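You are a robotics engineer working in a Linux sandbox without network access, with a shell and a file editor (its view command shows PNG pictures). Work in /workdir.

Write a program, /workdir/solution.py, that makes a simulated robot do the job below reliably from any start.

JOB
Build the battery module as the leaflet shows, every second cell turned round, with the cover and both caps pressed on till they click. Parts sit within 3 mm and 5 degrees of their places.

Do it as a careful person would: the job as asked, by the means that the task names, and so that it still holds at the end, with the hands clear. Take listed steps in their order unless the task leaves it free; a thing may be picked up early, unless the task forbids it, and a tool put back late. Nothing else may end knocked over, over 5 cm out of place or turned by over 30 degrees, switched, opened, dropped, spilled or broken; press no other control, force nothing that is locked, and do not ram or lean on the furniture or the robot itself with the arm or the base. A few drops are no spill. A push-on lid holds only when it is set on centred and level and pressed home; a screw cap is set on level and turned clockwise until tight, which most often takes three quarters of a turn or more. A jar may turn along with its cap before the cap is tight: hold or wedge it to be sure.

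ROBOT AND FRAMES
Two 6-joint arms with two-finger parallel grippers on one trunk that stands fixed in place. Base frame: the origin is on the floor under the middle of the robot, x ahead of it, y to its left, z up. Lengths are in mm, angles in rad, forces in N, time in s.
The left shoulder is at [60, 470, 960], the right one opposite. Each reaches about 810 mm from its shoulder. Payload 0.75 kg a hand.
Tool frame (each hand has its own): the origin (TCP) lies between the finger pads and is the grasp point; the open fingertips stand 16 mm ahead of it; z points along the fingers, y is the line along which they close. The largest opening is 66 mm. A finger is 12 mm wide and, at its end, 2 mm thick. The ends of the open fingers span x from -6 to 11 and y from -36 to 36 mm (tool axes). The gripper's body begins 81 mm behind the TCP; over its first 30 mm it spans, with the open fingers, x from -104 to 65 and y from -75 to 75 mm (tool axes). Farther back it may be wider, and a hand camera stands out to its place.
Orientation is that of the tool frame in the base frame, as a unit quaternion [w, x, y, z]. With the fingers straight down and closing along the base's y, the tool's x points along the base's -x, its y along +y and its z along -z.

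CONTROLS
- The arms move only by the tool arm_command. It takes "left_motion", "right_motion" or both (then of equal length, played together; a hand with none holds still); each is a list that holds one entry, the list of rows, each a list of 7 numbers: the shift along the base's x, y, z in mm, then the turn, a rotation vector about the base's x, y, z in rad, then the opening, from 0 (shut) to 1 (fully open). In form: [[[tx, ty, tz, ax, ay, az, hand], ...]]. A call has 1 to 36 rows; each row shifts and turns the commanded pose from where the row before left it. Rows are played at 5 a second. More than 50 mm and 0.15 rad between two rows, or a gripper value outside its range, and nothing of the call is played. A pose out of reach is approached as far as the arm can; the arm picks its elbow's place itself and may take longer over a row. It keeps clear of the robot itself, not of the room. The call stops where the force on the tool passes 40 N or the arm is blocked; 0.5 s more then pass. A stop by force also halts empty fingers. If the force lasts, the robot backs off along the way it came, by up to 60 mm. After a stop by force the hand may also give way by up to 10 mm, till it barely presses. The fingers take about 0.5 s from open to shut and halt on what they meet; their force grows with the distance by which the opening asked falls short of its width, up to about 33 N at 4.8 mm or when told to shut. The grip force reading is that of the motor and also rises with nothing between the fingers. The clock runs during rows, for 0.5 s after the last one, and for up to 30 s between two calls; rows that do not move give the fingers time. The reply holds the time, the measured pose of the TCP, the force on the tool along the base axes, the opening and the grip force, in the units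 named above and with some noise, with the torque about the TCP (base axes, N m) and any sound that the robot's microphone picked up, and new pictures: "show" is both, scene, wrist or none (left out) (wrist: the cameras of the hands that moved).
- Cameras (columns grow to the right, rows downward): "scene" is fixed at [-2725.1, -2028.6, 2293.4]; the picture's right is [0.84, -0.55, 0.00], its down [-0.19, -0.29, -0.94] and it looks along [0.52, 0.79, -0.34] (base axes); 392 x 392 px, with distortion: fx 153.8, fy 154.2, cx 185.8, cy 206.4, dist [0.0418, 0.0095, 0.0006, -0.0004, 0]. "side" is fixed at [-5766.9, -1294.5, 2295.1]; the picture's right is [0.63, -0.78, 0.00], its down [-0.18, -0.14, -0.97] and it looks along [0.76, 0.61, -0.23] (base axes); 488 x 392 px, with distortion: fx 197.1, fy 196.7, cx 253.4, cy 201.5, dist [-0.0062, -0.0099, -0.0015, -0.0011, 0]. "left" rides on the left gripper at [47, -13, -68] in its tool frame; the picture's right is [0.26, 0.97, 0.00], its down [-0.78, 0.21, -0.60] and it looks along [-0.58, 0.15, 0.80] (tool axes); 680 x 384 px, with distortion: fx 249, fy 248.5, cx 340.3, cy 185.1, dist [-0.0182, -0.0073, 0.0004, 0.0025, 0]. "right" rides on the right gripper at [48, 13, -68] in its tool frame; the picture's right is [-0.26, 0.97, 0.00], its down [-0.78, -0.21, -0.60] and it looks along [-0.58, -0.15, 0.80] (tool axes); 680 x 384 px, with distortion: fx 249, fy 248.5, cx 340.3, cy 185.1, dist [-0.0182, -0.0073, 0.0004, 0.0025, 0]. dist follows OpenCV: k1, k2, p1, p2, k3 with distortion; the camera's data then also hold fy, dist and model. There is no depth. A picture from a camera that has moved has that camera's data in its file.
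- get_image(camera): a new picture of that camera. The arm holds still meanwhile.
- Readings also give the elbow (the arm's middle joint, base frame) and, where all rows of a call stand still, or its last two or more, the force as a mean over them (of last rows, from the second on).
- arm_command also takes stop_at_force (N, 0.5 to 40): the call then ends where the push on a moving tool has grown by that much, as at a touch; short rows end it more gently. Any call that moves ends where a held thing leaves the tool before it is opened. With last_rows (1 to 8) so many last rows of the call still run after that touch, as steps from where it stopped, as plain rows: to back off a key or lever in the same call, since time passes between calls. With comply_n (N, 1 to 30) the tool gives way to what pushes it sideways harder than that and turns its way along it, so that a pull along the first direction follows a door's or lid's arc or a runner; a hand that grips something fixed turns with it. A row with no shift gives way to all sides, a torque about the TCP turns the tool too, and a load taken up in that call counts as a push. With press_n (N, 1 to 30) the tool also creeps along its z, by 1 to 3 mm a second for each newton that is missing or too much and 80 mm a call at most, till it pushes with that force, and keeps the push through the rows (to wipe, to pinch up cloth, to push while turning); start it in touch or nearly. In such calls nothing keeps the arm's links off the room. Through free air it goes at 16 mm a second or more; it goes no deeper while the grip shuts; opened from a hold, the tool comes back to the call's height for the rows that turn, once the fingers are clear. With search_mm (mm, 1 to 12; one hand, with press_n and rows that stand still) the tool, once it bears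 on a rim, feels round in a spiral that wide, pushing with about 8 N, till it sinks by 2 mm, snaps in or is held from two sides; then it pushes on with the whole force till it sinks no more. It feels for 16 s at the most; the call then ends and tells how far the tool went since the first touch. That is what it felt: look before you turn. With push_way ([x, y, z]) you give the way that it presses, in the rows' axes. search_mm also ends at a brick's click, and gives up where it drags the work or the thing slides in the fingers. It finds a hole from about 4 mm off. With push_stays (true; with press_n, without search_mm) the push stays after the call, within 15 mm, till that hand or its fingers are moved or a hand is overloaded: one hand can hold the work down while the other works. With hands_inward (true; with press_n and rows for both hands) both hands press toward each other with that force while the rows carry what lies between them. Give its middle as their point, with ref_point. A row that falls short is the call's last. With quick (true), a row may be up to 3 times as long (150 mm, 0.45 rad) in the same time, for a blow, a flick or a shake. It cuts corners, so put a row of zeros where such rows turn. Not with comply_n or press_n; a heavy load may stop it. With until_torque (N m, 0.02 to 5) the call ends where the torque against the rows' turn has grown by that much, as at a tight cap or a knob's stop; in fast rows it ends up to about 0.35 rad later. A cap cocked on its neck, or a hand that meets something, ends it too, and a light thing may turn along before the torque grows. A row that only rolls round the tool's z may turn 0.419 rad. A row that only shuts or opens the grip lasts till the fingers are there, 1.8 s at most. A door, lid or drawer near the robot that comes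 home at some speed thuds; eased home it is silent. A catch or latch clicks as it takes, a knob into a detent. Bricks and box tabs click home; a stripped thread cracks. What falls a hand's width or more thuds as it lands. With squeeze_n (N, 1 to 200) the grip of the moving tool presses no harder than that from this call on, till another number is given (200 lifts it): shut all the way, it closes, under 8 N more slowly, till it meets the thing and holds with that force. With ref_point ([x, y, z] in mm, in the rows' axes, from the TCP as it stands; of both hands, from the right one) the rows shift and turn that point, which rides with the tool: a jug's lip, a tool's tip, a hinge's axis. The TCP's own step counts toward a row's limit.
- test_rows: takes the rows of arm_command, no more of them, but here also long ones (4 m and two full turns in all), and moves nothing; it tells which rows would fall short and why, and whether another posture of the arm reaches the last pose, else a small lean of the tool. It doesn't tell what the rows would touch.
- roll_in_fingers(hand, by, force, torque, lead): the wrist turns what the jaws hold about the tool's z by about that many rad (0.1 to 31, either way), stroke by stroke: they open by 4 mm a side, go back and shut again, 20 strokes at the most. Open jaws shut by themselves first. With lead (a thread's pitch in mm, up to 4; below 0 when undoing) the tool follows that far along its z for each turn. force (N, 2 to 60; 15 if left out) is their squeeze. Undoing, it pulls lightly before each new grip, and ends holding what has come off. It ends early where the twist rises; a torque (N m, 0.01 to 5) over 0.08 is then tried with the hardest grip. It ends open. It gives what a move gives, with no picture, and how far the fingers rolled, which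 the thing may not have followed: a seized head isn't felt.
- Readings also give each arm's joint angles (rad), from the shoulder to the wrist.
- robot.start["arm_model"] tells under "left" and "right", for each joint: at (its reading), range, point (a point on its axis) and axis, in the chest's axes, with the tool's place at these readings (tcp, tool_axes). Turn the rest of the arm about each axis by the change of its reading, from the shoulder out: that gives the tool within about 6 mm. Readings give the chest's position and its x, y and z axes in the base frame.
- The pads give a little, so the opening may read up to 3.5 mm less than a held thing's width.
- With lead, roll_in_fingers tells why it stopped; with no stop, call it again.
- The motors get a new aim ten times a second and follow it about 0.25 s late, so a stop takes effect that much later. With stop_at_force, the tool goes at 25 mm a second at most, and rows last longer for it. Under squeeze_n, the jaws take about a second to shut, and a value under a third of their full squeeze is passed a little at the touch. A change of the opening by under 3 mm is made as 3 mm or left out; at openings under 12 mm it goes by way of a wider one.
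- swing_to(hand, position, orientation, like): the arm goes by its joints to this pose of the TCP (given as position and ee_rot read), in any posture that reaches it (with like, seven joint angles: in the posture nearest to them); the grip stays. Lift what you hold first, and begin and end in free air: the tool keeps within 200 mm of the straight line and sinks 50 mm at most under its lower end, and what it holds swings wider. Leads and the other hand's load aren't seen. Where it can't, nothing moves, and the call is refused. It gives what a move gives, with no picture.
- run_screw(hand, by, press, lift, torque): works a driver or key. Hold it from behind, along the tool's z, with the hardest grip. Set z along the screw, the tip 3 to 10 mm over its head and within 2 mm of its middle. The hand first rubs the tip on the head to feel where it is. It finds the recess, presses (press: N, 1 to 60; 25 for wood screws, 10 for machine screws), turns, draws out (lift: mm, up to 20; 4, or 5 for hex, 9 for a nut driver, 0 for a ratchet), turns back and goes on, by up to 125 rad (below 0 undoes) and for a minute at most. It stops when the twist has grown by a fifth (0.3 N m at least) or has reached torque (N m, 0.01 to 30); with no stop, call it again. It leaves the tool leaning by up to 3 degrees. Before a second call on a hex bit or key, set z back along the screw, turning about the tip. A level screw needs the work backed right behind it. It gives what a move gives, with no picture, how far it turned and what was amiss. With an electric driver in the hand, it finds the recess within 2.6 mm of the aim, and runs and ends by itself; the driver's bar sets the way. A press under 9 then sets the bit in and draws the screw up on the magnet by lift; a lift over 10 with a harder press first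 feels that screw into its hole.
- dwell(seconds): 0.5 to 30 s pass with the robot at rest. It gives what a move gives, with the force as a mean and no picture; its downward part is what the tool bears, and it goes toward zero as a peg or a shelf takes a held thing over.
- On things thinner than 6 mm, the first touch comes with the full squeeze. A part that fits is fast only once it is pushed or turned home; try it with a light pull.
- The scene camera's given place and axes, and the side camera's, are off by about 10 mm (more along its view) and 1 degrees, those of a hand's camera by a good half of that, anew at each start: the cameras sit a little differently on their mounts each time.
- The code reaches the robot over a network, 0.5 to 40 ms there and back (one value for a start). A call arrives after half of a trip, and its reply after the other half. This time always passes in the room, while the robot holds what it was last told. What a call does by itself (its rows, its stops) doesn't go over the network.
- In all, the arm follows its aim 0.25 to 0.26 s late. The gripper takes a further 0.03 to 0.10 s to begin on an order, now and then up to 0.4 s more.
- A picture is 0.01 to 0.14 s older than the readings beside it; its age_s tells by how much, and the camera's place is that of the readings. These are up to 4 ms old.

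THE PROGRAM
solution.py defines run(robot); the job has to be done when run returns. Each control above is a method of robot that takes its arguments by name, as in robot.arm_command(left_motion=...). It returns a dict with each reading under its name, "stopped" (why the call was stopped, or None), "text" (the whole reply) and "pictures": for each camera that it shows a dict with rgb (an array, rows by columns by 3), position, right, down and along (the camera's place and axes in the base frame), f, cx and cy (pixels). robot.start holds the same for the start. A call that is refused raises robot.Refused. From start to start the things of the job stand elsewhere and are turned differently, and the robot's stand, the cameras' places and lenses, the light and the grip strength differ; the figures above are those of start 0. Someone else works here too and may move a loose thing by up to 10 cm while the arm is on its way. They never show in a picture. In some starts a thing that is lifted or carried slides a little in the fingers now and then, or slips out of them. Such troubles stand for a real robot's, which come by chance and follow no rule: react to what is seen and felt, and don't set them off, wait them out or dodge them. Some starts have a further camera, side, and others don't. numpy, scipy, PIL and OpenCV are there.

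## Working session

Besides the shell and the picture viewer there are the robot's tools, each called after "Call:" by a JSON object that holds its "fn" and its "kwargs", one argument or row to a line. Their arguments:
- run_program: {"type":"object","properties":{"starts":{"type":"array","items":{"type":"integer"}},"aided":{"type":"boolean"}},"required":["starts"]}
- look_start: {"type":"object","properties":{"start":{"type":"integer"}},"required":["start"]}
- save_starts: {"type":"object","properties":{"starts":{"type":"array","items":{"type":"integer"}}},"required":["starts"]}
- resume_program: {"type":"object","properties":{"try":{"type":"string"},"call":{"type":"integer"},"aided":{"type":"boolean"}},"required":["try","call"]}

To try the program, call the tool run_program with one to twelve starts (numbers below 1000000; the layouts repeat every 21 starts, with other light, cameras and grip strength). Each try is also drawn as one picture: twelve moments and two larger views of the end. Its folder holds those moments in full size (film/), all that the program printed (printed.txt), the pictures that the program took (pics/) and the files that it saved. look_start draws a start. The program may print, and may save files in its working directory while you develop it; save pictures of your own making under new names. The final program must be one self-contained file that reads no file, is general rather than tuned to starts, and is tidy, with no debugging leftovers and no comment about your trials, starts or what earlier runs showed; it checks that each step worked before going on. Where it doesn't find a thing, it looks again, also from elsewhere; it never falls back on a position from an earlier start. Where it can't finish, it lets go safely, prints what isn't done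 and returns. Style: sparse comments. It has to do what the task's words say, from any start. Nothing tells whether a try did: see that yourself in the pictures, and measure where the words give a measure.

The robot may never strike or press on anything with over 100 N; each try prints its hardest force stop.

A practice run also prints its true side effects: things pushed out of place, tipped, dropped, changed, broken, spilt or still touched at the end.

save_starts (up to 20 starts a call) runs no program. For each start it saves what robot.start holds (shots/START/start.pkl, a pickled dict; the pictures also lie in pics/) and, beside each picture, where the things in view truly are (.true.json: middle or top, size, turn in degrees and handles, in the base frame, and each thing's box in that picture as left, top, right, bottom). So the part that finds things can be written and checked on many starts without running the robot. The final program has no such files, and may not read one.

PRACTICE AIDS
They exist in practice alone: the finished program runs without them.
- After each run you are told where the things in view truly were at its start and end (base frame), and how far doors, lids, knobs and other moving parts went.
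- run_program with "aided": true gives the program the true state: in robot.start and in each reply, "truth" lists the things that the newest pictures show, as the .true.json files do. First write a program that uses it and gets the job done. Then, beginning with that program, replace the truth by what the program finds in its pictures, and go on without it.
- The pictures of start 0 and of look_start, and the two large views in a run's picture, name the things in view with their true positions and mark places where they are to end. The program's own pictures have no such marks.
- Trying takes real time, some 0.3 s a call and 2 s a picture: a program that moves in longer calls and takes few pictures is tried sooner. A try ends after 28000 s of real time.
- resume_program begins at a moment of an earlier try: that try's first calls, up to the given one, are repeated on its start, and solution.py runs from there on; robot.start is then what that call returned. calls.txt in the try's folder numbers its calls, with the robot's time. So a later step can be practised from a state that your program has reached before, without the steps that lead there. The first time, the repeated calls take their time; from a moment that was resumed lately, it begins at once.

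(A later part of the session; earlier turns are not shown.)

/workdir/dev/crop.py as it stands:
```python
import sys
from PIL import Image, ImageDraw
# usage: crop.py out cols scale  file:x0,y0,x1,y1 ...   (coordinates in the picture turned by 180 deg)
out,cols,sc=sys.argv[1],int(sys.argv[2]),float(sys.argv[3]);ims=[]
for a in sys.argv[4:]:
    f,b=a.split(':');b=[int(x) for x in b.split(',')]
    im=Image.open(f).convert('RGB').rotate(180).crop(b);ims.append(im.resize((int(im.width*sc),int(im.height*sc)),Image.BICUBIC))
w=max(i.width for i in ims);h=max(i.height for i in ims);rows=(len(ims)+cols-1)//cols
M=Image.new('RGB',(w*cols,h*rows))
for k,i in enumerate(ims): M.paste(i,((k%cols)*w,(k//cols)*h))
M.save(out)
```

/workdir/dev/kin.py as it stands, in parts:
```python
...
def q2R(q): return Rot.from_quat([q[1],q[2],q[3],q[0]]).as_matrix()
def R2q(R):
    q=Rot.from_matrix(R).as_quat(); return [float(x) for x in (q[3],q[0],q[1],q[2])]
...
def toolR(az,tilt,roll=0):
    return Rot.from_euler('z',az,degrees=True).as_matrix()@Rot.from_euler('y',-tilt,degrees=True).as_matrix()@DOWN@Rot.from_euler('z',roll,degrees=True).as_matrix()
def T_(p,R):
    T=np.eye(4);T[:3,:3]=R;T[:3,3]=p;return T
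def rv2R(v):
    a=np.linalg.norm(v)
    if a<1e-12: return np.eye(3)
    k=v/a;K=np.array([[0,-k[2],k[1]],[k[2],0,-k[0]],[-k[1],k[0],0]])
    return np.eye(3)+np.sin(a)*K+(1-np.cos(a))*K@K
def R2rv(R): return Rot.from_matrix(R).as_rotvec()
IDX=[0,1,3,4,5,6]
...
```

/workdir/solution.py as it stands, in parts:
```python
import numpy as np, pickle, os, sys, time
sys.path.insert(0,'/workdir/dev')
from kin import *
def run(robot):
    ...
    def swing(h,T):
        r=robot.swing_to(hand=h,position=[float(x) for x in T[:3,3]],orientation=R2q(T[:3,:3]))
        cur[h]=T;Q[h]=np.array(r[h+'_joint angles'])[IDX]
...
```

View /tmp/m.png

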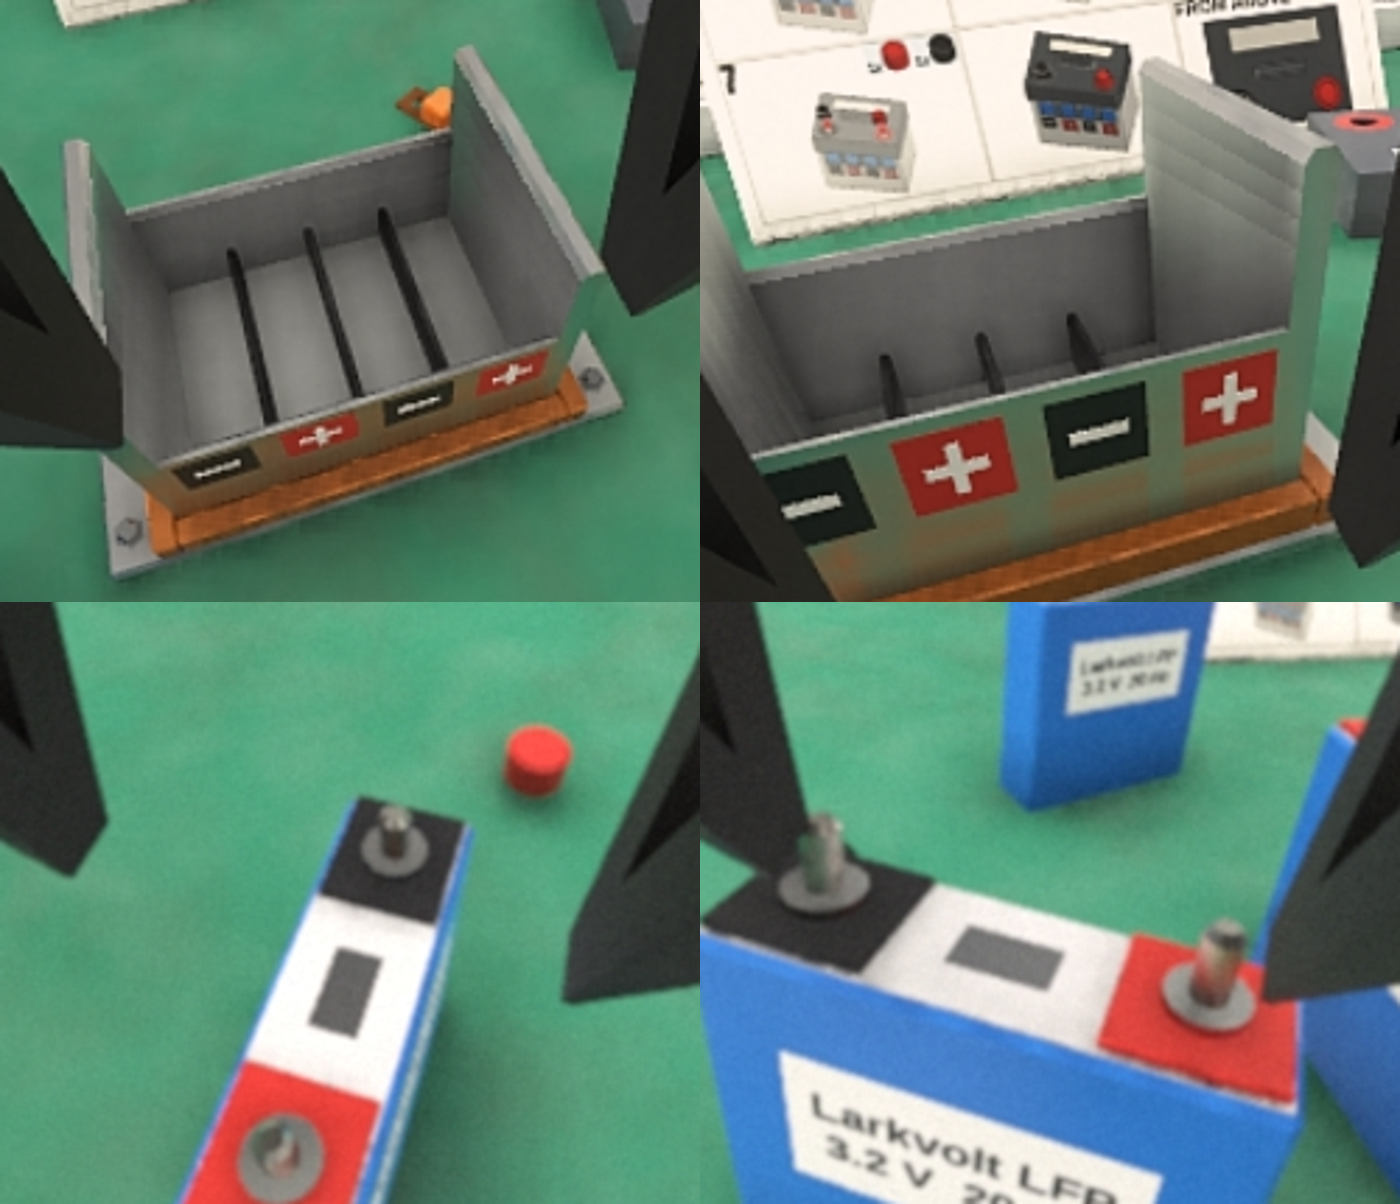

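View /tmp/m2.png

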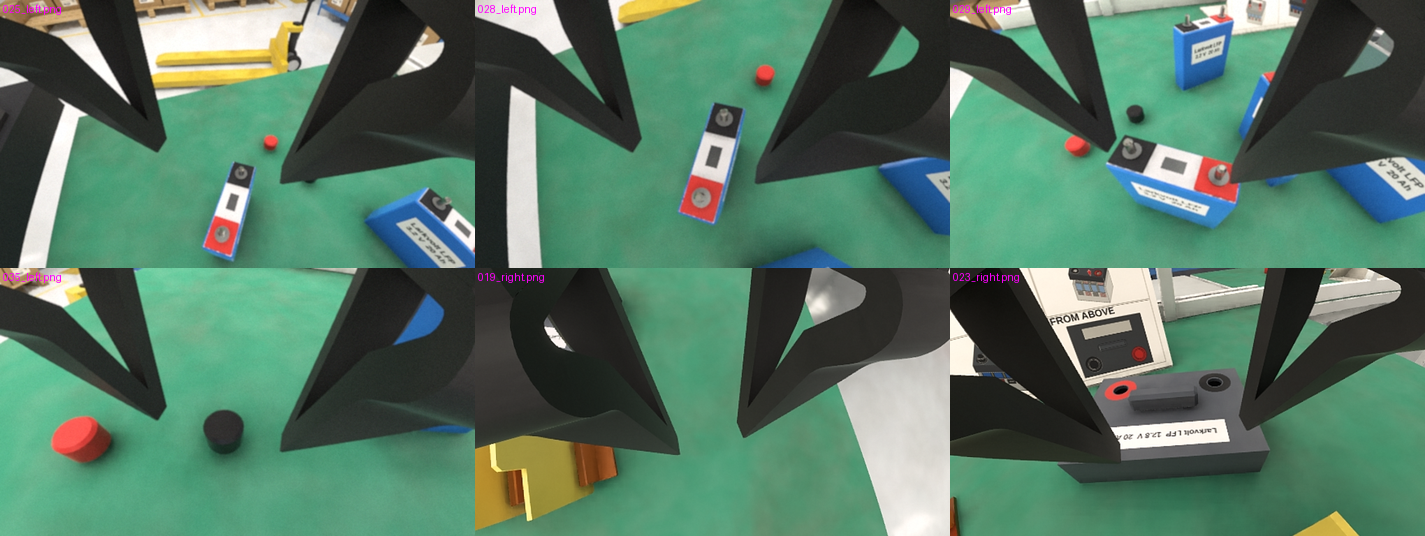

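```bash
cd /workdir
cat > dev/vis.py <<'EOF'
import numpy as np, cv2
from scipy.spatial import ConvexHull
from kin import *
TABLE=740.
COL=dict(green=(70,145,108),blue=(38,105,205),red=(215,55,50),black=(38,38,40),white=(225,225,225),vent=(95,95,98),
 steel=(140,140,138),case=(155,155,155),inner=(125,125,125),rib=(25,25,25),nest=(185,105,45),plate=(165,165,165),yellow=(230,215,95),
 orange=(245,140,55),copper=(160,90,45),cover=(95,98,110),hole=(12,12,12),finger=(35,35,35),handle=(75,78,88))
def inv(T):
    I=np.eye(4);I[:3,:3]=T[:3,:3].T;I[:3,3]=-T[:3,:3].T@T[:3,3];return I
def tf(T,P): return np.asarray(P,float)@T[:3,:3].T+T[:3,3]
def pose(x,y,z,yaw=0.): return T_([x,y,z],rv2R(np.array([0,0,yaw])))
def expT(d): return T_(d[:3],rv2R(np.asarray(d[3:],float)))
def logT(T): return np.r_[T[:3,3],R2rv(T[:3,:3])]
def hull(P,col,side=None):
    P=np.asarray(P,float);H=ConvexHull(P);out=[];seen=[]
    for e in H.equations:
        if any(np.abs(e-s).max()<1e-4 for s in seen): continue
        seen.append(e);V=P[H.vertices];V=V[np.abs(V@e[:3]+e[3])<1e-4];c=V.mean(0)
        a=V[0]-c;b=np.cross(e[:3],a)
        out.append((V[np.argsort(np.arctan2((V-c)@b,(V-c)@a))],side if side and e[2]<.5 else col))
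    return out
def box(x0,x1,y0,y1,z0,z1,col,side=None): return hull([(x,y,z) for x in (x0,x1) for y in (y0,y1) for z in (z0,z1)],col,side)
def ring(x,y,z,r,n=16): return np.array([(x+r*np.cos(a),y+r*np.sin(a),z) for a in np.arange(n)*2*np.pi/n])
def disc(x,y,z,r,col,n=20): return [(ring(x,y,z,r,n),col)]
def patch(x0,x1,y0,y1,z,col): return [(np.array([(x0,y0,z),(x1,y0,z),(x1,y1,z),(x0,y1,z)],float),col)]
def front(x,y0,y1,z0,z1,col): return [(np.array([(x,y0,z0),(x,y0,z1),(x,y1,z1),(x,y1,z0)],float),col)]
class Shape:
    def __init__(s,faces):
        s.V=np.vstack([f for f,c in faces]);n=np.cumsum([0]+[len(f) for f,c in faces]);s.cut=n
        N=np.array([np.cross(f,np.roll(f,-1,0)).sum(0) for f,c in faces]);s.N=N/np.linalg.norm(N,axis=1)[:,None]
        s.C=np.array([COL[c] for f,c in faces],np.float32);s.names=[c for f,c in faces]
class View:
    def __init__(s,pic):
        s.f,s.fy,s.cx,s.cy=pic['f'],pic['fy'],pic['cx'],pic['cy']
        K=np.array([[s.f,0,s.cx],[0,s.fy,s.cy],[0,0,1]]);s.h,s.w=pic['rgb'].shape[:2]
        mx,my=cv2.initUndistortRectifyMap(K,np.array(pic['dist'],float),None,K,(s.w,s.h),cv2.CV_32FC1)
        s.img=cv2.remap(np.ascontiguousarray(pic['rgb']).astype(np.float32),mx,my,cv2.INTER_CUBIC,borderMode=cv2.BORDER_REPLICATE)
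        s.free=(mx>1)&(mx<s.w-2)&(my>1)&(my<s.h-2)
        U,_,V=np.linalg.svd(np.array([pic['right'],pic['down'],pic['along']]).T)
        s.read=T_(pic['position'],U@V)
    def px(s,P): return np.stack([s.f*P[...,0]/P[...,2]+s.cx,s.fy*P[...,1]/P[...,2]+s.cy],-1)
    def ray(s,u):
        u=np.asarray(u,float);return np.stack([(u[...,0]-s.cx)/s.f,(u[...,1]-s.cy)/s.fy,np.ones(u.shape[:-1])],-1)
def clip_near(P,near=8.):
    out=[]
    for a,b in zip(P,np.roll(P,-1,0)):
        if a[2]>=near: out.append(a)
        if (a[2]>=near)!=(b[2]>=near): out.append(a+(b-a)*(near-a[2])/(b[2]-a[2]))
    return np.array(out)
def render(v,items,up,roi=None,ss=2):
    """items: (shape, pose in the camera frame). Returns colour, inverse depth, owner (-1: none)."""
    x0,y0,x1,y1=roi or (0,0,v.w,v.h);W,H=(x1-x0)*ss,(y1-y0)*ss
    us=(x0-.5+(np.arange(W)+.5)/ss).astype(np.float32);vs=(y0-.5+(np.arange(H)+.5)/ss).astype(np.float32)
    Z=np.zeros((H,W),np.float32);F=np.zeros((H,W),np.int16);cols=[COL['green']];own=[-1]
    for k,(sh,T) in enumerate(items):
        V=tf(T,sh.V);N=sh.N@T[:3,:3].T;D=(N*V[sh.cut[:-1]]).sum(1)
        U=v.px(np.c_[V[:,:2],np.maximum(V[:,2],8)]);zmin=np.minimum.reduceat(V[:,2],sh.cut[:-1])
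        shade=.72+.28*np.clip(N@up,-.5,1)
        for i in np.flatnonzero(D<-1e-3):
            u=U[sh.cut[i]:sh.cut[i+1]]
            if zmin[i]<8:
                P=clip_near(V[sh.cut[i]:sh.cut[i+1]])
                if len(P)<3: continue
                u=v.px(P)
            lo,hi=u.min(0),u.max(0)
            a0,a1=np.searchsorted(us,(lo[0],hi[0]));b0,b1=np.searchsorted(vs,(lo[1],hi[1]))
            if a0>=a1 or b0>=b1: continue
            X,Y=us[a0:a1],vs[b0:b1];e=np.concatenate([u[1:],u[:1]])-u
            with np.errstate(divide='ignore',invalid='ignore'):
                cross=u[:,0]+(Y[:,None]-u[:,1])*(e[:,0]/e[:,1])
            L=np.where(e[:,1]>1e-9,cross,-np.inf).max(1);Rr=np.where(e[:,1]<-1e-9,cross,np.inf).min(1)
            n=N[i]/D[i]
            z=((X-v.cx)*np.float32(n[0]/v.f))[None]+((Y-v.cy)*(n[1]/v.fy)+n[2]).astype(np.float32)[:,None]
            m=(X>=L[:,None])&(X<Rr[:,None])&(z>Z[b0:b1,a0:a1])
            np.copyto(Z[b0:b1,a0:a1],z,where=m);F[b0:b1,a0:a1][m]=len(cols)
            cols.append(sh.C[i]*shade[i]);own.append(k)
    S=np.array(cols,np.float32).take(F,0)
    if ss>1: S=cv2.resize(S,(x1-x0,y1-y0),interpolation=cv2.INTER_AREA)
    return S,Z,np.array(own,np.int16).take(F)
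def roi_of(v,items,pad):
    P=np.vstack([tf(T,sh.V) for sh,T in items]);P[:,2]=np.maximum(P[:,2],8);u=v.px(P)
    lo=np.clip(np.floor(u.min(0))-pad,0,[v.w,v.h]).astype(int);hi=np.clip(np.ceil(u.max(0))+pad,0,[v.w,v.h]).astype(int)
    return None if (hi-lo).min()<12 else (int(lo[0]),int(lo[1]),int(hi[0]),int(hi[1]))
def profile(img,u,n,s):
    t=n[:,::-1]*[1,-1];out=0
    for k in (-1,0,1):
        p=(u[:,None]+s[None,:,None]*n[:,None]+k*t[:,None]).astype(np.float32)
        out=out+cv2.remap(img,p[...,0],p[...,1],cv2.INTER_LINEAR,borderMode=cv2.BORDER_REPLICATE)
    return out/3
def edges(v,items,wanted,up,reach,cell=3,img=None):
    """Samples on the drawn edges of the wanted items and how well the picture matches each at every shift along its normal."""
    roi=roi_of(v,[items[k] for k in wanted],8)
    if roi is None: return None
    S,Z,O=render(v,items,up,roi);blur=.8 if reach<8 else 1.3
    S=cv2.GaussianBlur(S,(0,0),blur+.2)
    gx,gy=cv2.Sobel(S,cv2.CV_32F,1,0,scale=1/8),cv2.Sobel(S,cv2.CV_32F,0,1,scale=1/8)
    xx,yy,xy=(cv2.blur((a*b).sum(2),(3,3)) for a,b in ((gx,gx),(gy,gy),(gx,gy)))
    g=np.sqrt((gx*gx+gy*gy).sum(2));g[np.hypot(xx-yy,2*xy)<.8*(xx+yy)]=0
    ok=cv2.erode(v.free.astype(np.uint8),np.ones((7,7),np.uint8))[roi[1]:roi[3],roi[0]:roi[2]]
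    g*=ok;g[:4]=g[-4:]=0;g[:,:4]=g[:,-4:]=0
    y,x=np.nonzero(g>5);a=.5*np.arctan2(2*xy[y,x],xx[y,x]-yy[y,x]);n=np.c_[np.cos(a),np.sin(a)]
    dx,dy=np.rint(n).astype(int).T;keep=(g[y,x]>=g[y+dy,x+dx])&(g[y,x]>g[y-dy,x-dx]);x,y,n=x[keep],y[keep],n[keep]
    keep=np.where(np.abs(n[:,0])>np.abs(n[:,1]),y,x)%cell==0;x,y,n=x[keep],y[keep],n[keep]
    if len(x)==0: return None
    ya,xa=(np.rint(2*np.c_[y,x]+.5+2.2*n[:,::-1]).astype(int)).T;yb,xb=(np.rint(2*np.c_[y,x]+.5-2.2*n[:,::-1]).astype(int)).T
    first=Z[ya,xa]>Z[yb,xb];z=np.maximum(Z[ya,xa],Z[yb,xb]);o=np.where(first,O[ya,xa],O[yb,xb])
    smooth=np.abs(Z[ya,xa]-Z[yb,xb])<.02*z;z=np.where(smooth,(Z[ya,xa]+Z[yb,xb])/2,z)
    keep=np.isin(o,wanted);x,y,n,z,o=x[keep],y[keep],n[keep],z[keep],o[keep]
    if len(x)==0: return None
    step=.5 if reach<8 else 1.;half=5;L=int(reach/step)
    u=np.c_[x,y].astype(float)
    A=np.diff(profile(S,u,n,(np.arange(-half,half+2)-.5)*step),axis=1)
    u+=roi[:2]
    I=cv2.GaussianBlur(v.img if img is None else img,(0,0),blur-.2)
    B=np.diff(profile(I,u,n,(np.arange(-half-L,half+L+2)-.5)*step),axis=1)
    B=np.lib.stride_tricks.sliding_window_view(B,2*half+1,axis=1)
    dot=np.einsum('nkc,nsck->ns',A,B);aa=(A*A).sum((1,2))[:,None];bb=np.einsum('nsck,nsck->ns',B,B)
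    c=dot/np.sqrt(aa*(bb+.06*aa+8*step))
    peak=(c[:,1:-1]>c[:,:-2])&(c[:,1:-1]>=c[:,2:])&(c[:,1:-1]>.45)
    sub=.5*(c[:,:-2]-c[:,2:])/np.minimum(c[:,:-2]-2*c[:,1:-1]+c[:,2:],-1e-6)
    shift=(np.arange(1-L,L)+np.clip(sub,-.5,.5))*step;q=np.where(peak,c[:,1:-1],0)
    top=np.argsort(-q,axis=1)[:,:4]
    return dict(u=u,n=n,P=v.ray(u)/z[:,None],own=o,shift=np.take_along_axis(shift,top,1),q=np.take_along_axis(q,top,1),
                w=np.clip(np.sqrt(aa[:,0]/step)/25,.2,1))
def jac(v,P,n):
    """Shift along n in pixels for a small motion (shift, turn) of P in the camera frame."""
    a=np.c_[n[:,0]*v.f,n[:,1]*v.fy,-(n[:,0]*v.f*P[:,0]+n[:,1]*v.fy*P[:,1])/P[:,2]]/P[:,2:]
    return np.c_[a,np.cross(P,a)]
def adj(T):
    R,p=T[:3,:3],T[:3,3];A=np.zeros((6,6));A[:3,:3]=A[3:,3:]=R
    A[:3,3:]=np.array([[0,-p[2],p[1]],[p[2],0,-p[0]],[-p[1],p[0],0]])@R
    return A
def solve(e,J,H0,g0,sigmas):
    """Robust least squares over the candidate shifts; the prior costs x'H0x/2 - g0'x."""
    x=np.zeros(J.shape[1])
    for s in sigmas:
        r=e['shift']-(J@x)[:,None];p=e['q']**2*np.exp(-r*r/(2*s*s));tot=p.sum(1)
        w=e['w']*tot/(tot+.15)*e['q'].max(1)/max(s,1.)**2;d=(p*e['shift']).sum(1)/np.maximum(tot,1e-12)
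        H=J.T@(J*w[:,None]);x=np.linalg.solve(H+H0,J.T@(w*d)+g0)
    r=e['shift']-(J@x)[:,None];hit=((np.abs(r)<1.2)&(e['q']>.6)).any(1)
    return x,H,w,d,hit
def overlay(v,items,up,e=None,sc=2,roi=None):
    S,Z,O=render(v,items,up,None,sc);S=None
    im=cv2.resize(np.clip(v.img,0,255).astype(np.uint8),None,fx=sc,fy=sc,interpolation=cv2.INTER_CUBIC)
    import copy
    vv=copy.copy(v);vv.f*=sc;vv.fy*=sc;vv.cx=(v.cx+.5)*sc-.5;vv.cy=(v.cy+.5)*sc-.5;vv.w*=sc;vv.h*=sc
    S,_,_=render(vv,items,up,None,1);g=(np.abs(np.diff(S,axis=0,append=S[-1:])).sum(2)+np.abs(np.diff(S,axis=1,append=S[:,-1:])).sum(2))>12
    im[g]=(255,0,255)
    im=im[::-1,::-1]
    if roi: im=im[roi[1]*sc:roi[3]*sc,roi[0]*sc:roi[2]*sc]
    return np.ascontiguousarray(im)
EOF
cat > dev/models.py <<'EOF'
from vis import *
PC=dict(hx=49.5,hy=72.,H=100.,te=6.,tl=3.,hl=60.,fl=4.,ce=2.,ci=2.,cl=1.5,pitch=33.,rt=3.5,rh=20.,rc=3.,lw=11.,l0=37.,l1=57.,nw=8.,nh=10.,px=60.,py=97.,lp=33.)
def case_shape(**kw):
    p=type('P',(),{**PC,**kw});F=[]
    for s in (1,-1):
        prof=[(p.hy,0),(p.hy,p.H-p.ce),(p.hy-p.ce,p.H),(p.hy-p.te+p.ci,p.H),(p.hy-p.te,p.H-p.ci),(p.hy-p.te,0)]
        F+=hull([(x,s*y,z) for x in (-p.hx,p.hx) for y,z in prof],'case')
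        prof=[(p.hx,0),(p.hx,p.hl),(p.hx-p.tl+p.cl,p.hl),(p.hx-p.tl,p.hl-p.cl),(p.hx-p.tl,0)]
        F+=hull([(s*x,y,z) for y in (p.te-p.hy,p.hy-p.te) for x,z in prof],'case')
    F+=patch(-p.hx,p.hx,-p.hy,p.hy,p.fl,'inner')
    for k in (-1,0,1):
        F+=hull([(x,k*p.pitch+y,z) for x in (p.tl-p.hx,p.hx-p.tl) for y,z in ((-p.rt/2,0),(p.rt/2,0),(-p.rt/2,p.rh-p.rc),(p.rt/2,p.rh-p.rc),(0,p.rh))],'rib')
    for k in range(4):
        y=(1.5-k)*p.lp;m=(p.l0+p.l1)/2
        F+=front(-p.hx-.2,y-p.lw,y+p.lw,p.l0,p.l1,'red' if k%2 else 'black')+front(-p.hx-.3,y-6.5,y+6.5,m-1.5,m+1.5,'white')
        if k%2: F+=front(-p.hx-.3,y-1.5,y+1.5,m-6.5,m+6.5,'white')
    a,b=p.hx+p.nw,p.hy+p.nw
    for s in (1,-1):
        F+=box(s*p.hx,s*a,-b,b,0,p.nh,'nest')+box(-a,a,s*p.hy,s*b,0,p.nh,'nest')
    F+=box(-p.px,p.px,-p.py,p.py,-8,0,'plate')
    return Shape(F)
PB=dict(hx=45.,hy=14.,H=95.,top=111.,rim=.7,r0=20.,r1=44.,vx=8.,vy=4.5,wr=7.5,wh=1.5,pr=3.,pc=1.5,ps=32.,lx=30.,l0=50.,l1=78.,ph=.6)
def cell_shape(**kw):
    p=type('P',(),{**PB,**kw})
    F=box(-p.hx,p.hx,-p.hy,p.hy,0,p.H,'blue');w=p.hy-p.rim;z=p.H+p.ph
    F+=patch(-p.r0,p.r0,-w,w,z,'white')+patch(p.r0,p.r1,-w,w,z,'red')+patch(-p.r1,-p.r0,-w,w,z,'black')+patch(-p.vx,p.vx,-p.vy,p.vy,z+.1,'vent')
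    for s in (1,-1):
        F+=disc(s*p.ps,0,p.H+p.wh,p.wr,'steel')
        F+=hull(np.vstack([ring(s*p.ps,0,p.H,p.pr,8),ring(s*p.ps,0,p.top-p.pc,p.pr,8),ring(s*p.ps,0,p.top,p.pr-p.pc,8)]),'steel')
        F+=[(np.array([(s*p.lx,s*(p.hy+.1),p.l0),(-s*p.lx,s*(p.hy+.1),p.l0),(-s*p.lx,s*(p.hy+.1),p.l1),(s*p.lx,s*(p.hy+.1),p.l1)]),'white')]
    return Shape(F)
EOF
cat > /tmp/t1.py <<'EOF'
import sys,pickle,time; sys.path.insert(0,'/workdir/dev')
from models import *
from PIL import Image
np.set_printoptions(precision=2,suppress=True,linewidth=200)
st,log=pickle.load(open('/workdir/runs/005_start6/log.pkl','rb'))
case=case_shape();Tw=pose(505,-50,748)
def fit(v,sh,T,up,reaches=(20,12,6,3,3)):
    H0=np.diag(1/np.array([30,30,30,.1,.1,.1])**2)
    for reach in reaches:
        e=edges(v,[(sh,T)],[0],up,reach)
        J=jac(v,e['P'],e['n'])@adj(T)
        x,H,w,d,hit=solve(e,J,H0,np.zeros(6),np.geomspace(reach*.7,max(.6,reach/8),10))
        T=T@expT(x)
    return T,hit.mean(),len(hit)
if __name__=='__main__':
  ims=[]
  for i in (0,1,2,5):
    h,q,r=log[i];v=View(r['pictures'][h]);T=inv(v.read)@Tw;up=v.read[2,:3]
    v.free&=cv2.morphologyEx((v.img.max(2)<70).astype(np.uint8),cv2.MORPH_OPEN,np.ones((21,21),np.uint8))==0
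    t=time.time();T,s,n=fit(v,case,T,up);print(time.time()-t,s,n,logT(inv(v.read)@Tw@inv(T))*[1,1,1,57,57,57])
    ims.append(overlay(v,[(case,T)],up,roi=(150,30,480,384)))
  Image.fromarray(np.vstack([np.hstack(ims[:2]),np.hstack(ims[2:])])).save('/tmp/m.png')
EOF
python3 /tmp/t1.py
```

```text
0.10420393943786621 0.7590799031476998 826 [2.21 0.52 2.59 0.2  0.21 4.12]
0.12974095344543457 0.5143149284253579 978 [ 0.01  3.98 -0.97  1.16  1.06  4.98]
0.1254591941833496 0.44763860369609854 974 [ 4.59  6.2   1.39  2.36 -1.05  4.52]
0.09492683410644531 0.39634146341463417 656 [  6.09 -21.51  13.37  -8.7   -2.47   3.92]
```

View /tmp/m.png

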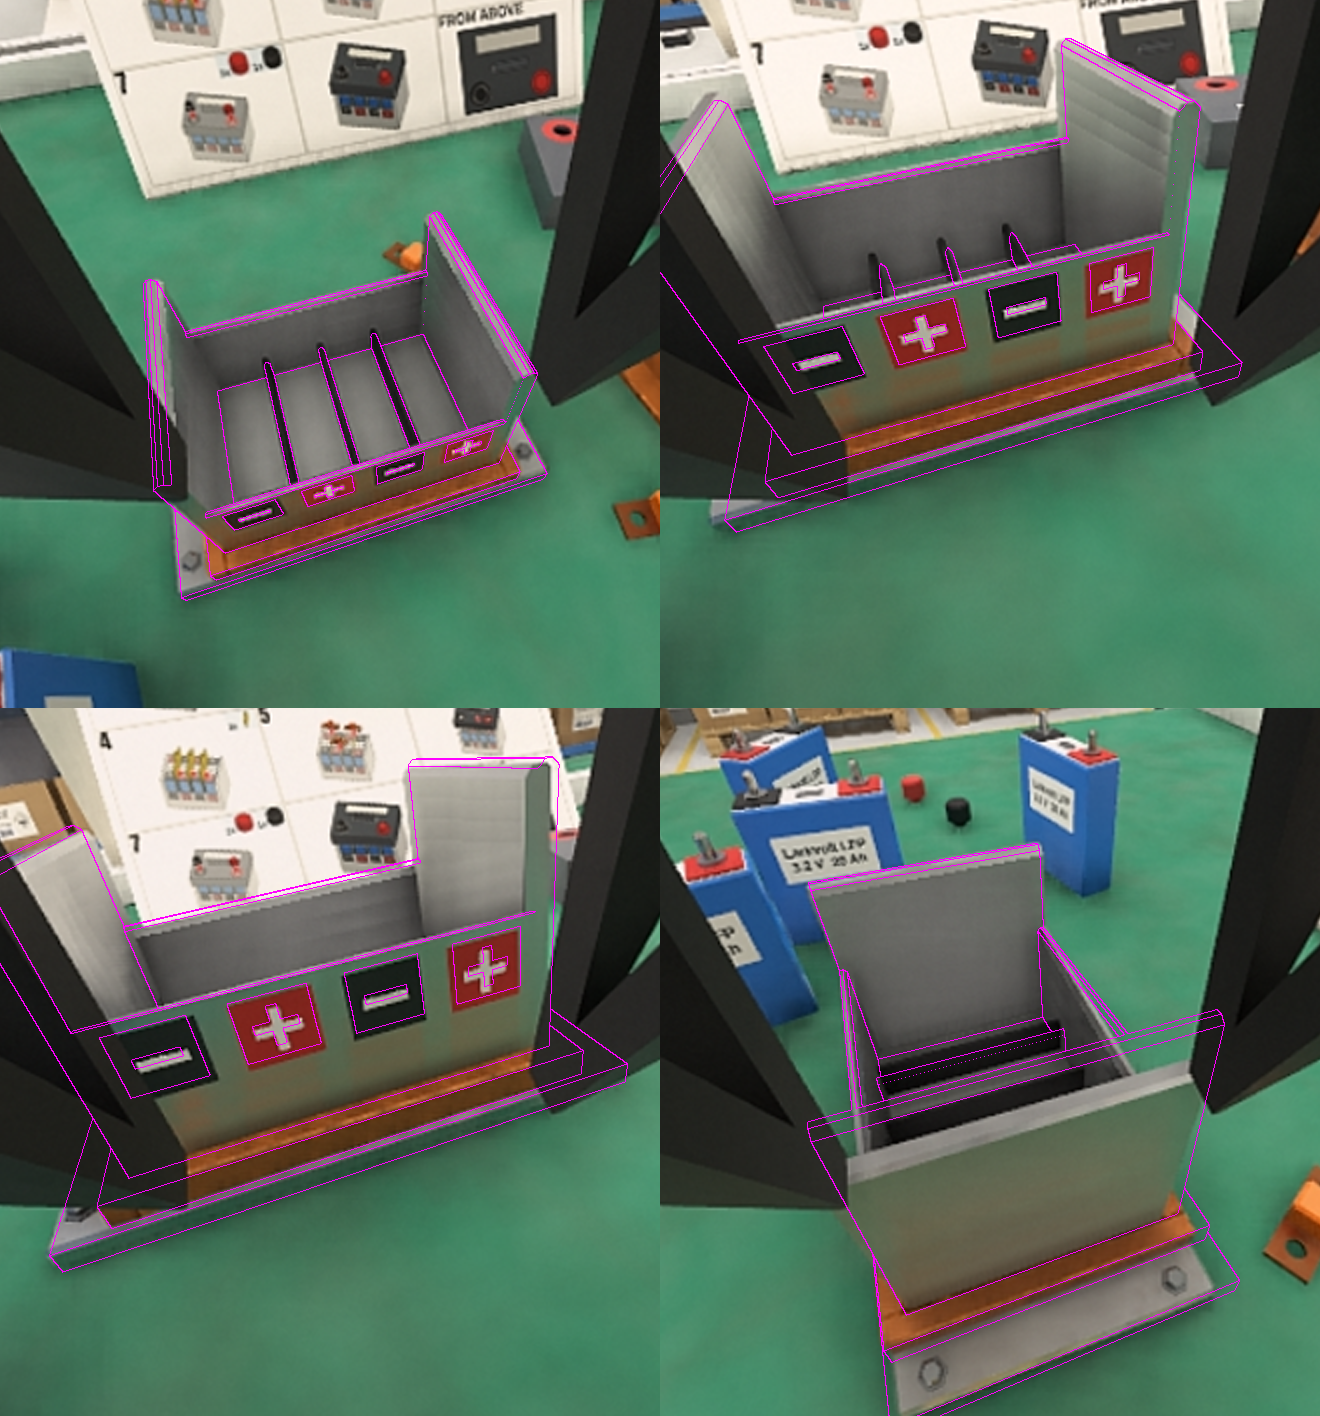

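```bash
cd /workdir; cat > /tmp/t2.py <<'EOF'
import sys,pickle,time; sys.path.insert(0,'/workdir/dev')
from models import *
from PIL import Image
st,log=pickle.load(open('/workdir/runs/005_start6/log.pkl','rb'))
ims=[]
for i,(h,q,r) in enumerate(log):
    if i in (10,12,14):
        v=View(r['pictures'][h]);print(i,r[h+'_width'], v.f,v.cx,v.cy)
        T=T_(r[h+'_position'],q2R(r[h+'_ee_rot']));print((inv(T)@v.read).round(3))
        im=(255*(np.clip(v.img,0,255)/255)**.5).astype(np.uint8)
        im=cv2.resize(im,None,fx=2,fy=2,interpolation=cv2.INTER_CUBIC)[2*110:]
        for x in range(0,680,50): cv2.line(im,(2*x,0),(2*x,8),(255,0,0));cv2.putText(im,str(x),(2*x+2,18),0,.4,(255,0,0))
        for y in range(150,384,50): cv2.line(im,(0,2*(y-110)),(8,2*(y-110)),(255,0,0));cv2.putText(im,str(y),(10,2*(y-110)+4),0,.4,(255,0,0))
        ims.append(im)
Image.fromarray(np.vstack(ims)).save('/tmp/m.png')
EOF
python3 /tmp/t2.py
```

```text
10 65.9 249.0 340.3 185.1
[[-2.5700e-01 -7.7600e-01 -5.7600e-01  4.7439e+01]
 [ 9.6600e-01 -2.0700e-01 -1.5300e-01  1.2274e+01]
 [-1.0000e-03 -5.9600e-01  8.0300e-01 -6.7571e+01]
 [ 0.0000e+00  0.0000e+00  0.0000e+00  1.0000e+00]]
12 33.0 249.0 340.3 185.1
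[[ -0.257  -0.776  -0.577  47.654]
 [  0.966  -0.206  -0.153  12.272]
 [  0.     -0.597   0.803 -67.568]
 [  0.      0.      0.      1.   ]]
14 0.0 249.0 340.3 185.1
[[ -0.258  -0.775  -0.576  47.434]
 [  0.966  -0.207  -0.154  12.084]
 [  0.     -0.597   0.802 -67.593]
 [  0.      0.      0.      1.   ]]
```

View /tmp/m.png

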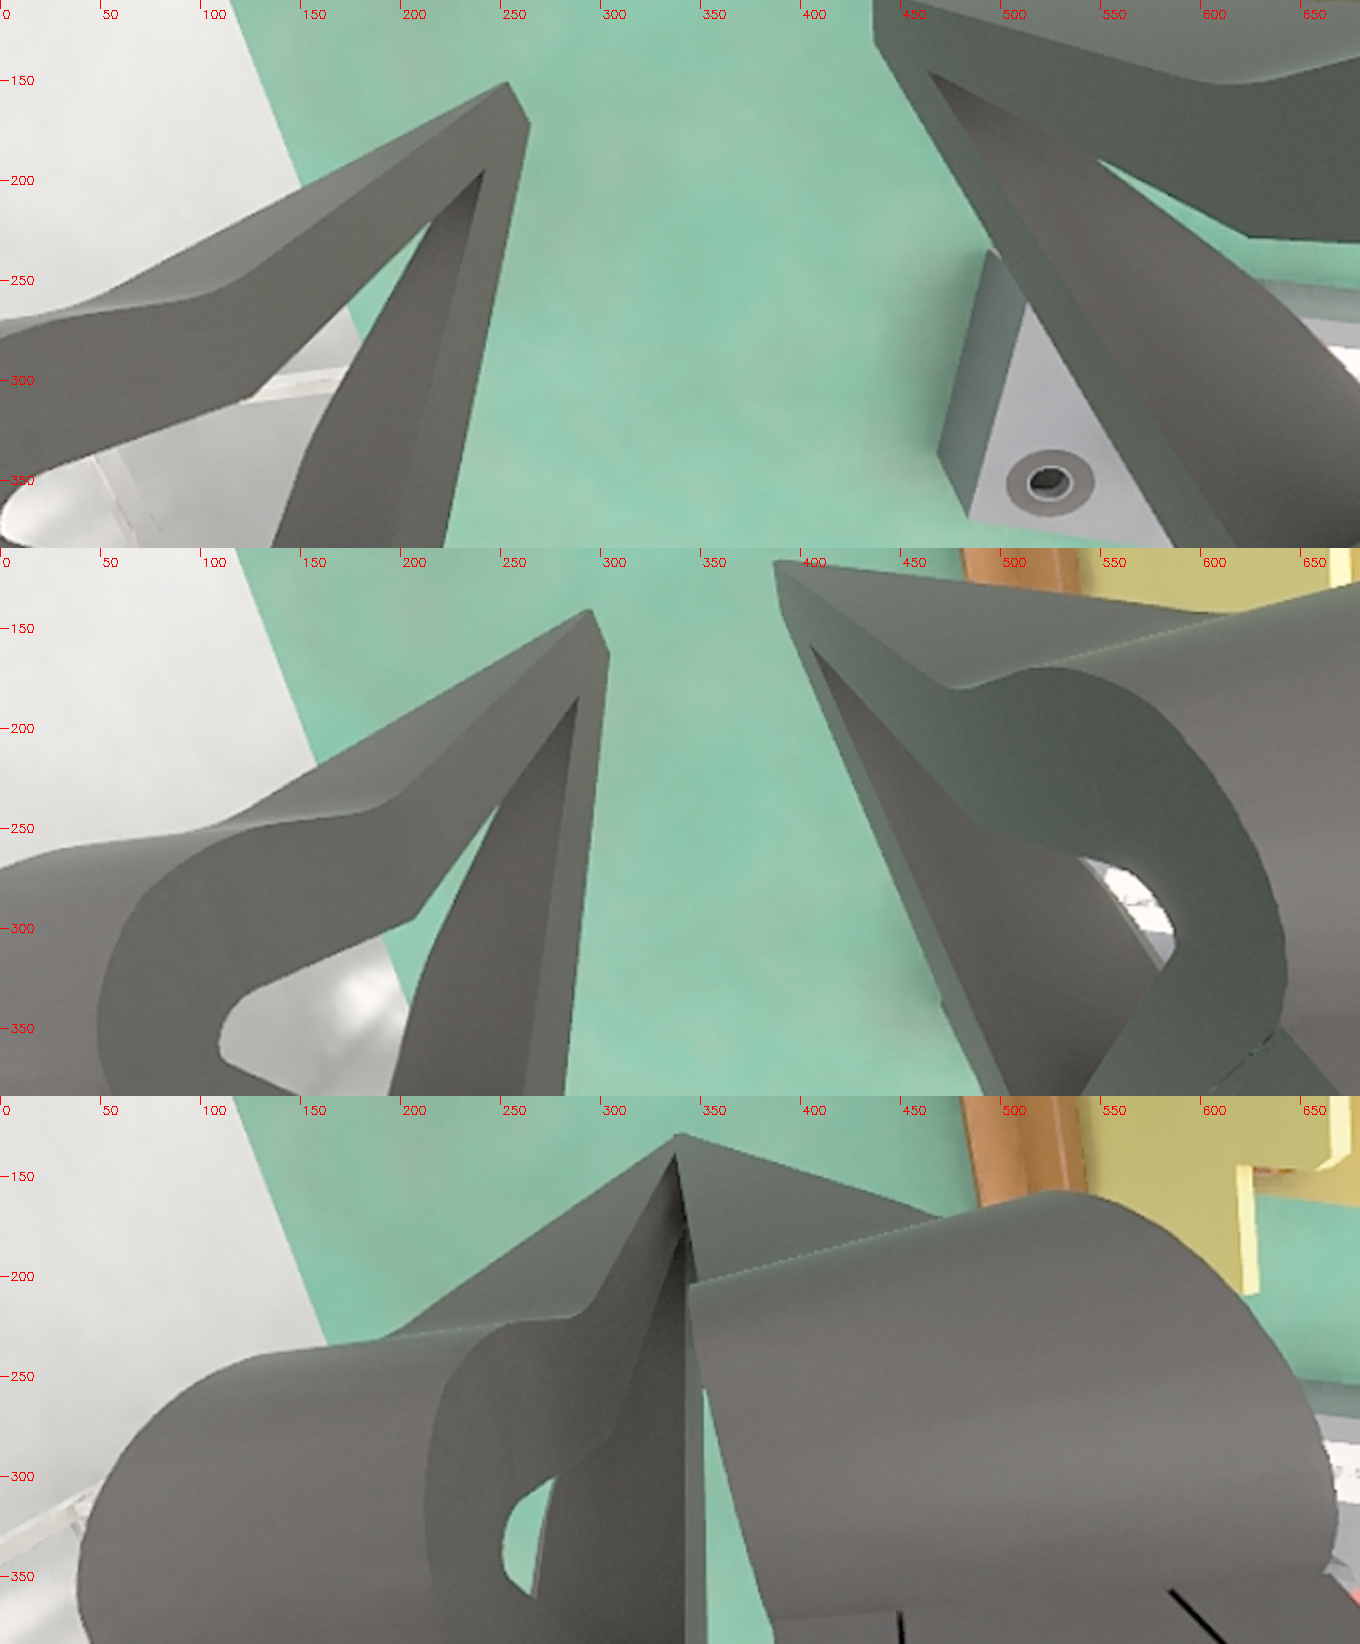

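```bash
cd /workdir; cat > /tmp/t3.py <<'EOF'
import sys,pickle,time; sys.path.insert(0,'/workdir/dev')
from models import *
np.set_printoptions(precision=1,suppress=True,linewidth=200)
st,log=pickle.load(open('/workdir/runs/005_start6/log.pkl','rb'))
h,q,r=log[10];v=View(r['pictures'][h]);M=inv(T_(r[h+'_position'],q2R(r[h+'_ee_rot'])))@v.read
def tri(obs,side):
    A=np.zeros((3,3));b=np.zeros(3)
    for w,u in obs:
        d=M[:3,:3]@v.ray(u);d/=np.linalg.norm(d);o=M[:3,3]-[0,side*w/2,0];P=np.eye(3)-np.outer(d,d);A+=P;b+=P@o
    return np.linalg.solve(A,b)
for n,o,s in [('A',[(66,(253.5,151)),(33,(295.5,140.5)),(0,(338.5,128.5))],-1),('B',[(66,(265,171.5)),(33,(305,162))],-1),
 ('hole tip',[(66,(242,194)),(33,(289.5,183.5))],-1),('knee',[(66,(108,256)),(33,(190,240)),(0,(289,219))],-1),('hole knee',[(66,(125,308)),(33,(207,295)),(0,(305,280))],-1),
 ('hole end',[(66,(1,365)),(33,(109,355)),(0,(251,337))],-1),('arc',[(33,(48,345)),(0,(212,310))],-1),('arc top',[(33,(135,248)),(0,(258,222))],-1),
 ('outer arc',[(33,(30,260)),(0,(135,239))],-1),('outer knee',[(66,(40,262)),(33,(112,247)),(0,(195,229))],-1),
 ('A+',[(66,(436,105)),(33,(387,116)),(0,(341,128))],1),('B+',[(66,(437,131)),(33,(390,141))],1),('knee+',[(66,(612,152)),(33,(480,180)),(0,(345,204))],1),('hole tip+',[(66,(464,145)),(33,(405,158))],1),
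 ('outer knee+',[(33,(615,142)),(0,(473,170))],1)]:
    print(n,tri(o,s))
for u,y in (((265,171.5),-33),((222,384),-33),((437,131),33),((586,384),33),((283,384),-16.5),((490,384),16.5)):
    d=M[:3,:3]@v.ray(u);print(u,M[:3,3]+d*(y-M[1,3])/d[1])
EOF
python3 /tmp/t3.py
```

```text
A [12.3  2.5 14.8]
B [ 3.3  3.2 13.5]
hole tip [ 6.8  1.5 -4.3]
knee [ 24.   -2.  -40.8]
hole knee [ 15.8  -1.8 -45.7]
hole end [ 24.   -3.2 -56.7]
arc [ 30.5  -2.8 -57.8]
arc top [ 30.4  -1.8 -47.6]
outer arc [ 31.3 -17.9 -47. ]
outer knee [ 24.1 -18.9 -38.8]
A+ [12.1  3.2 15.8]
B+ [ 3.3  2.7 14.1]
knee+ [ 25.2   7.4 -41.5]
hole tip+ [ 6.9  4.6 -4.6]
outer knee+ [ 25.5  24.6 -40. ]
(265, 171.5) [ -0.1 -33.   19.7]
(222, 384) [-15.1 -33.  -48.5]
(437, 131) [ 8.2 33.   4.7]
(586, 384) [  0.1  33.  -56.9]
(283, 384) [-13.1 -16.5 -50.2]
(490, 384) [ 25.7  16.5 -62.3]
```

```bash
cd /workdir; cat > dev/arm0.py <<'EOF'
import numpy as np
from kin import *
L1,L2,L3,BEND=305.94,300.,200.,np.arctan2(60,300)
LO=np.array([-3.054,-1.815,.035,-3.054,-1.832,-3.054]);HI=np.array([3.054,1.221,3.106,3.054,2.199,3.054])
def rz(a): c,s=np.cos(a),np.sin(a);return np.array([[c,-s,0],[s,c,0],[0,0,1]])
def ry(a): c,s=np.cos(a),np.sin(a);return np.array([[c,0,s],[0,1,0],[-s,0,c]])
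def rx(a): c,s=np.cos(a),np.sin(a);return np.array([[1,0,0],[0,c,-s],[0,s,c]])
SH={'left':np.array([60,470,960.]),'right':np.array([60,-470,960.])}
SG={'left':np.array([-1,1,1,-1,1,-1.]),'right':np.ones(6)}
def fk(h,q,full=False):
    R0=rz(q[0]);e=SH[h]+R0@ry(q[1]+BEND)[:,2]*L1;R2=R0@ry(q[1]+q[2]);w=e+R2[:,2]*L2;R3=R2@rz(q[3]);R=R3@ry(q[4])@rz(q[5])
    T=T_(w+R[:,2]*L3,R)
    if not full: return T
    A=np.array([[0,0,1],R0[:,1],R0[:,1],R2[:,2],R3[:,1],R[:,2]]);P=np.array([SH[h],SH[h],e,w,w,w])
    return T,A,P
def ik(h,T):
    w=T[:3,3]-L3*T[:3,2]-SH[h];d=np.linalg.norm(w)
    if d>L1+L2-.5 or d<100: return None
    a=np.arccos((L1*L1+d*d-L2*L2)/(2*L1*d));b=np.arccos((L2*L2+d*d-L1*L1)/(2*L2*d));p=np.arctan2(np.hypot(w[0],w[1]),w[2])
    q0=np.arctan2(w[1],w[0]);q1=p-a-BEND;M=(rz(q0)@ry(p+b)).T@T[:3,:3]
    return np.array([q0,q1,p+b-q1,np.arctan2(M[1,2],M[0,2]),np.arccos(np.clip(M[2,2],-1,1)),np.arctan2(M[2,1],-M[2,0])])
def okq(q,m=.08): return q is not None and (q>LO+m).all() and (q<HI-m).all() and q[4]>.3 and q[2]>.42
def readq(h,r): return np.array(r[h+'_joint angles'])[IDX]*SG[h]
EOF
cat > solution.py <<'EOF'
import numpy as np, pickle, os, sys, time
sys.path.insert(0,'/workdir/dev')
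from arm0 import *
from vis import inv,tf
def run(robot):
    st=robot.start
    log=[];tr={}
    for t in st['truth']: tr.setdefault(t['name'],[]).append(t)
    Q={};rng=np.random.default_rng(1)
    M={h:inv(T_(st[h+'_position'],q2R(st[h+'_ee_rot'])))@T_(st['pictures'][h]['position'],np.array([st['pictures'][h][k] for k in('right','down','along')]).T) for h in SH}
    pts=np.array([(x,y,z) for x in(-104,65) for y in (-75,75) for z in (-81,-130)]+[(0,40,16),(0,-40,16),(25,65,-40),(25,-65,-40)])
    obs=[(np.array(t['centre'][:2]),max(t['size'][:2])/2+25,t['foot_top_z'][1]+25) for t in st['truth']]
    def clear(T):
        P=tf(T,np.vstack([pts,(pts+pts[::-1])/2,(pts+np.roll(pts,2,0))/2,(pts+np.roll(pts,4,0))/2]))
        if P[:,2].min()<770 or P[:,0].max()>tr['module case'][0]['centre'][0]+260: return False
        return not any(((np.linalg.norm(P[:,:2]-c,axis=1)<r)&(P[:,2]<z)).any() for c,r,z in obs)
    def path(h,qa,qb):
        Ta,Tb=fk(h,qa),fk(h,qb)
        for n in range(1,200):
            Ts=[fk(h,qa+(qb-qa)*k/n) for k in range(n+1)]
            rows=[np.r_[b[:3,3]-a[:3,3],R2rv(b[:3,:3]@a[:3,:3].T)] for a,b in zip(Ts,Ts[1:])]
            if max(np.linalg.norm(r[:3]) for r in rows)<35 and max(np.linalg.norm(r[3:]) for r in rows)<.13: return Ts,rows
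    def go(h,q,g=1.,show='wrist',tag=''):
        Ts,rows=path(h,Q[h],q);rows+=[np.zeros(6)]*3
        while rows:
            r=robot.arm_command(**{h+'_motion':[[[float(x) for x in row]+[g] for row in rows[:36]]]},show=show if len(rows)<=36 else 'none');rows=rows[36:]
            if r['stopped']: print(r['stopped'])
        if show!='none': log.append((h,q.copy(),r,tag,Q[h]))
        Q[h]=q
    def swing(h,T):
        robot.swing_to(hand=h,position=[float(x) for x in T[:3,3]],orientation=R2q(T[:3,:3]));Q[h]=ik(h,T)
    home={'left':T_([330,400,1030],toolR(-15,15)),'right':T_([330,-400,1030],toolR(15,15))}
    for h in SH: swing(h,home[h])
    def views(h,c,n,d0,d1,tag):
        got=0
        for k in range(4000):
            az=rng.uniform(-180,180);t=rng.uniform(-35,45);R=toolR(az,t)@rx(rng.normal()*.25)
            pc=np.array([rng.uniform(-.1,.1),rng.uniform(-.35,.1),1]);pc*=rng.uniform(d0,d1)/np.linalg.norm(pc)
            T=T_(c-R@tf(M[h],pc),R);q=ik(h,T)
            if not okq(q,.2) or abs(q[3])>1.5 or not clear(T): continue
            if not all(clear(x) for x in path(h,Q[h],q)[0][1:]):
                qh=ik(h,home[h])
                if not all(clear(x) for x in path(h,Q[h],qh)[0][1:]+path(h,qh,q)[0][1:]): continue
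                go(h,qh,show='none')
            go(h,q,tag=tag);got+=1
            if got==n: break
        print(h,tag,got)
    def back(h):
        T=fk(h,Q[h]);T[2,3]+=60
        if okq(ik(h,T)): go(h,ik(h,T),show='none')
        go(h,ik(h,home[h]),show='none')
    C=lambda n,i=0:np.array(tr[n][i]['centre'])
    views('right',C('module case'),14,150,280,'case')
    views('right',C('separator stand')+[0,0,40],6,150,220,'sep')
    views('right',C('module cover'),8,140,220,'cover')
    for i in range(3): views('right',C('push-on link',i),3,105,150,'link')
    back('right')
    views('left',C('module case'),10,150,280,'case')
    for i in range(1,4): views('left',C('slim prismatic cell',i)+[0,0,25],3,130,190,'cell')
    views('left',C('black terminal cap'),3,110,150,'cap')
    views('left',C('red terminal cap'),3,110,150,'cap')
    back('left')
    for h in SH:
        go(h,ik(h,T_([330,SH[h][1]*.9,850],toolR(0,-25))),show='none')
        for g in (1,.7,.4,.2,0): go(h,Q[h],g,tag='finger')
    pickle.dump((st,log),open('log.pkl','wb'))
EOF
python3 - <<'EOF'
import sys,pickle; sys.path.insert(0,'/workdir/dev')
from arm0 import *
st,log=pickle.load(open('/workdir/runs/005_start6/log.pkl','rb'))
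for h,q,r in log[::5]:
    q=readq(h,r);T=fk(h,q);print((T[:3,3]-r[h+'_position']).round(2),R2rv(T[:3,:3]@q2R(r[h+'_ee_rot']).T).round(4),np.abs(ik(h,T)-q).max().round(6))
EOF
```

```text
[-0.1   0.25 -0.84] [0.0014 0.0025 0.0008] 0.0
[ 0.15  0.26 -0.75] [-0.0001 -0.0009  0.0024] 0.0
[0.34 0.76 0.12] [0.0016 0.0007 0.0018] 0.0
[ 0.25  0.46 -0.91] [0.0011 0.0004 0.0005] 0.0
[ 0.31 -0.55 -0.82] [ 0.0018 -0.0008 -0.0036] 0.0
```

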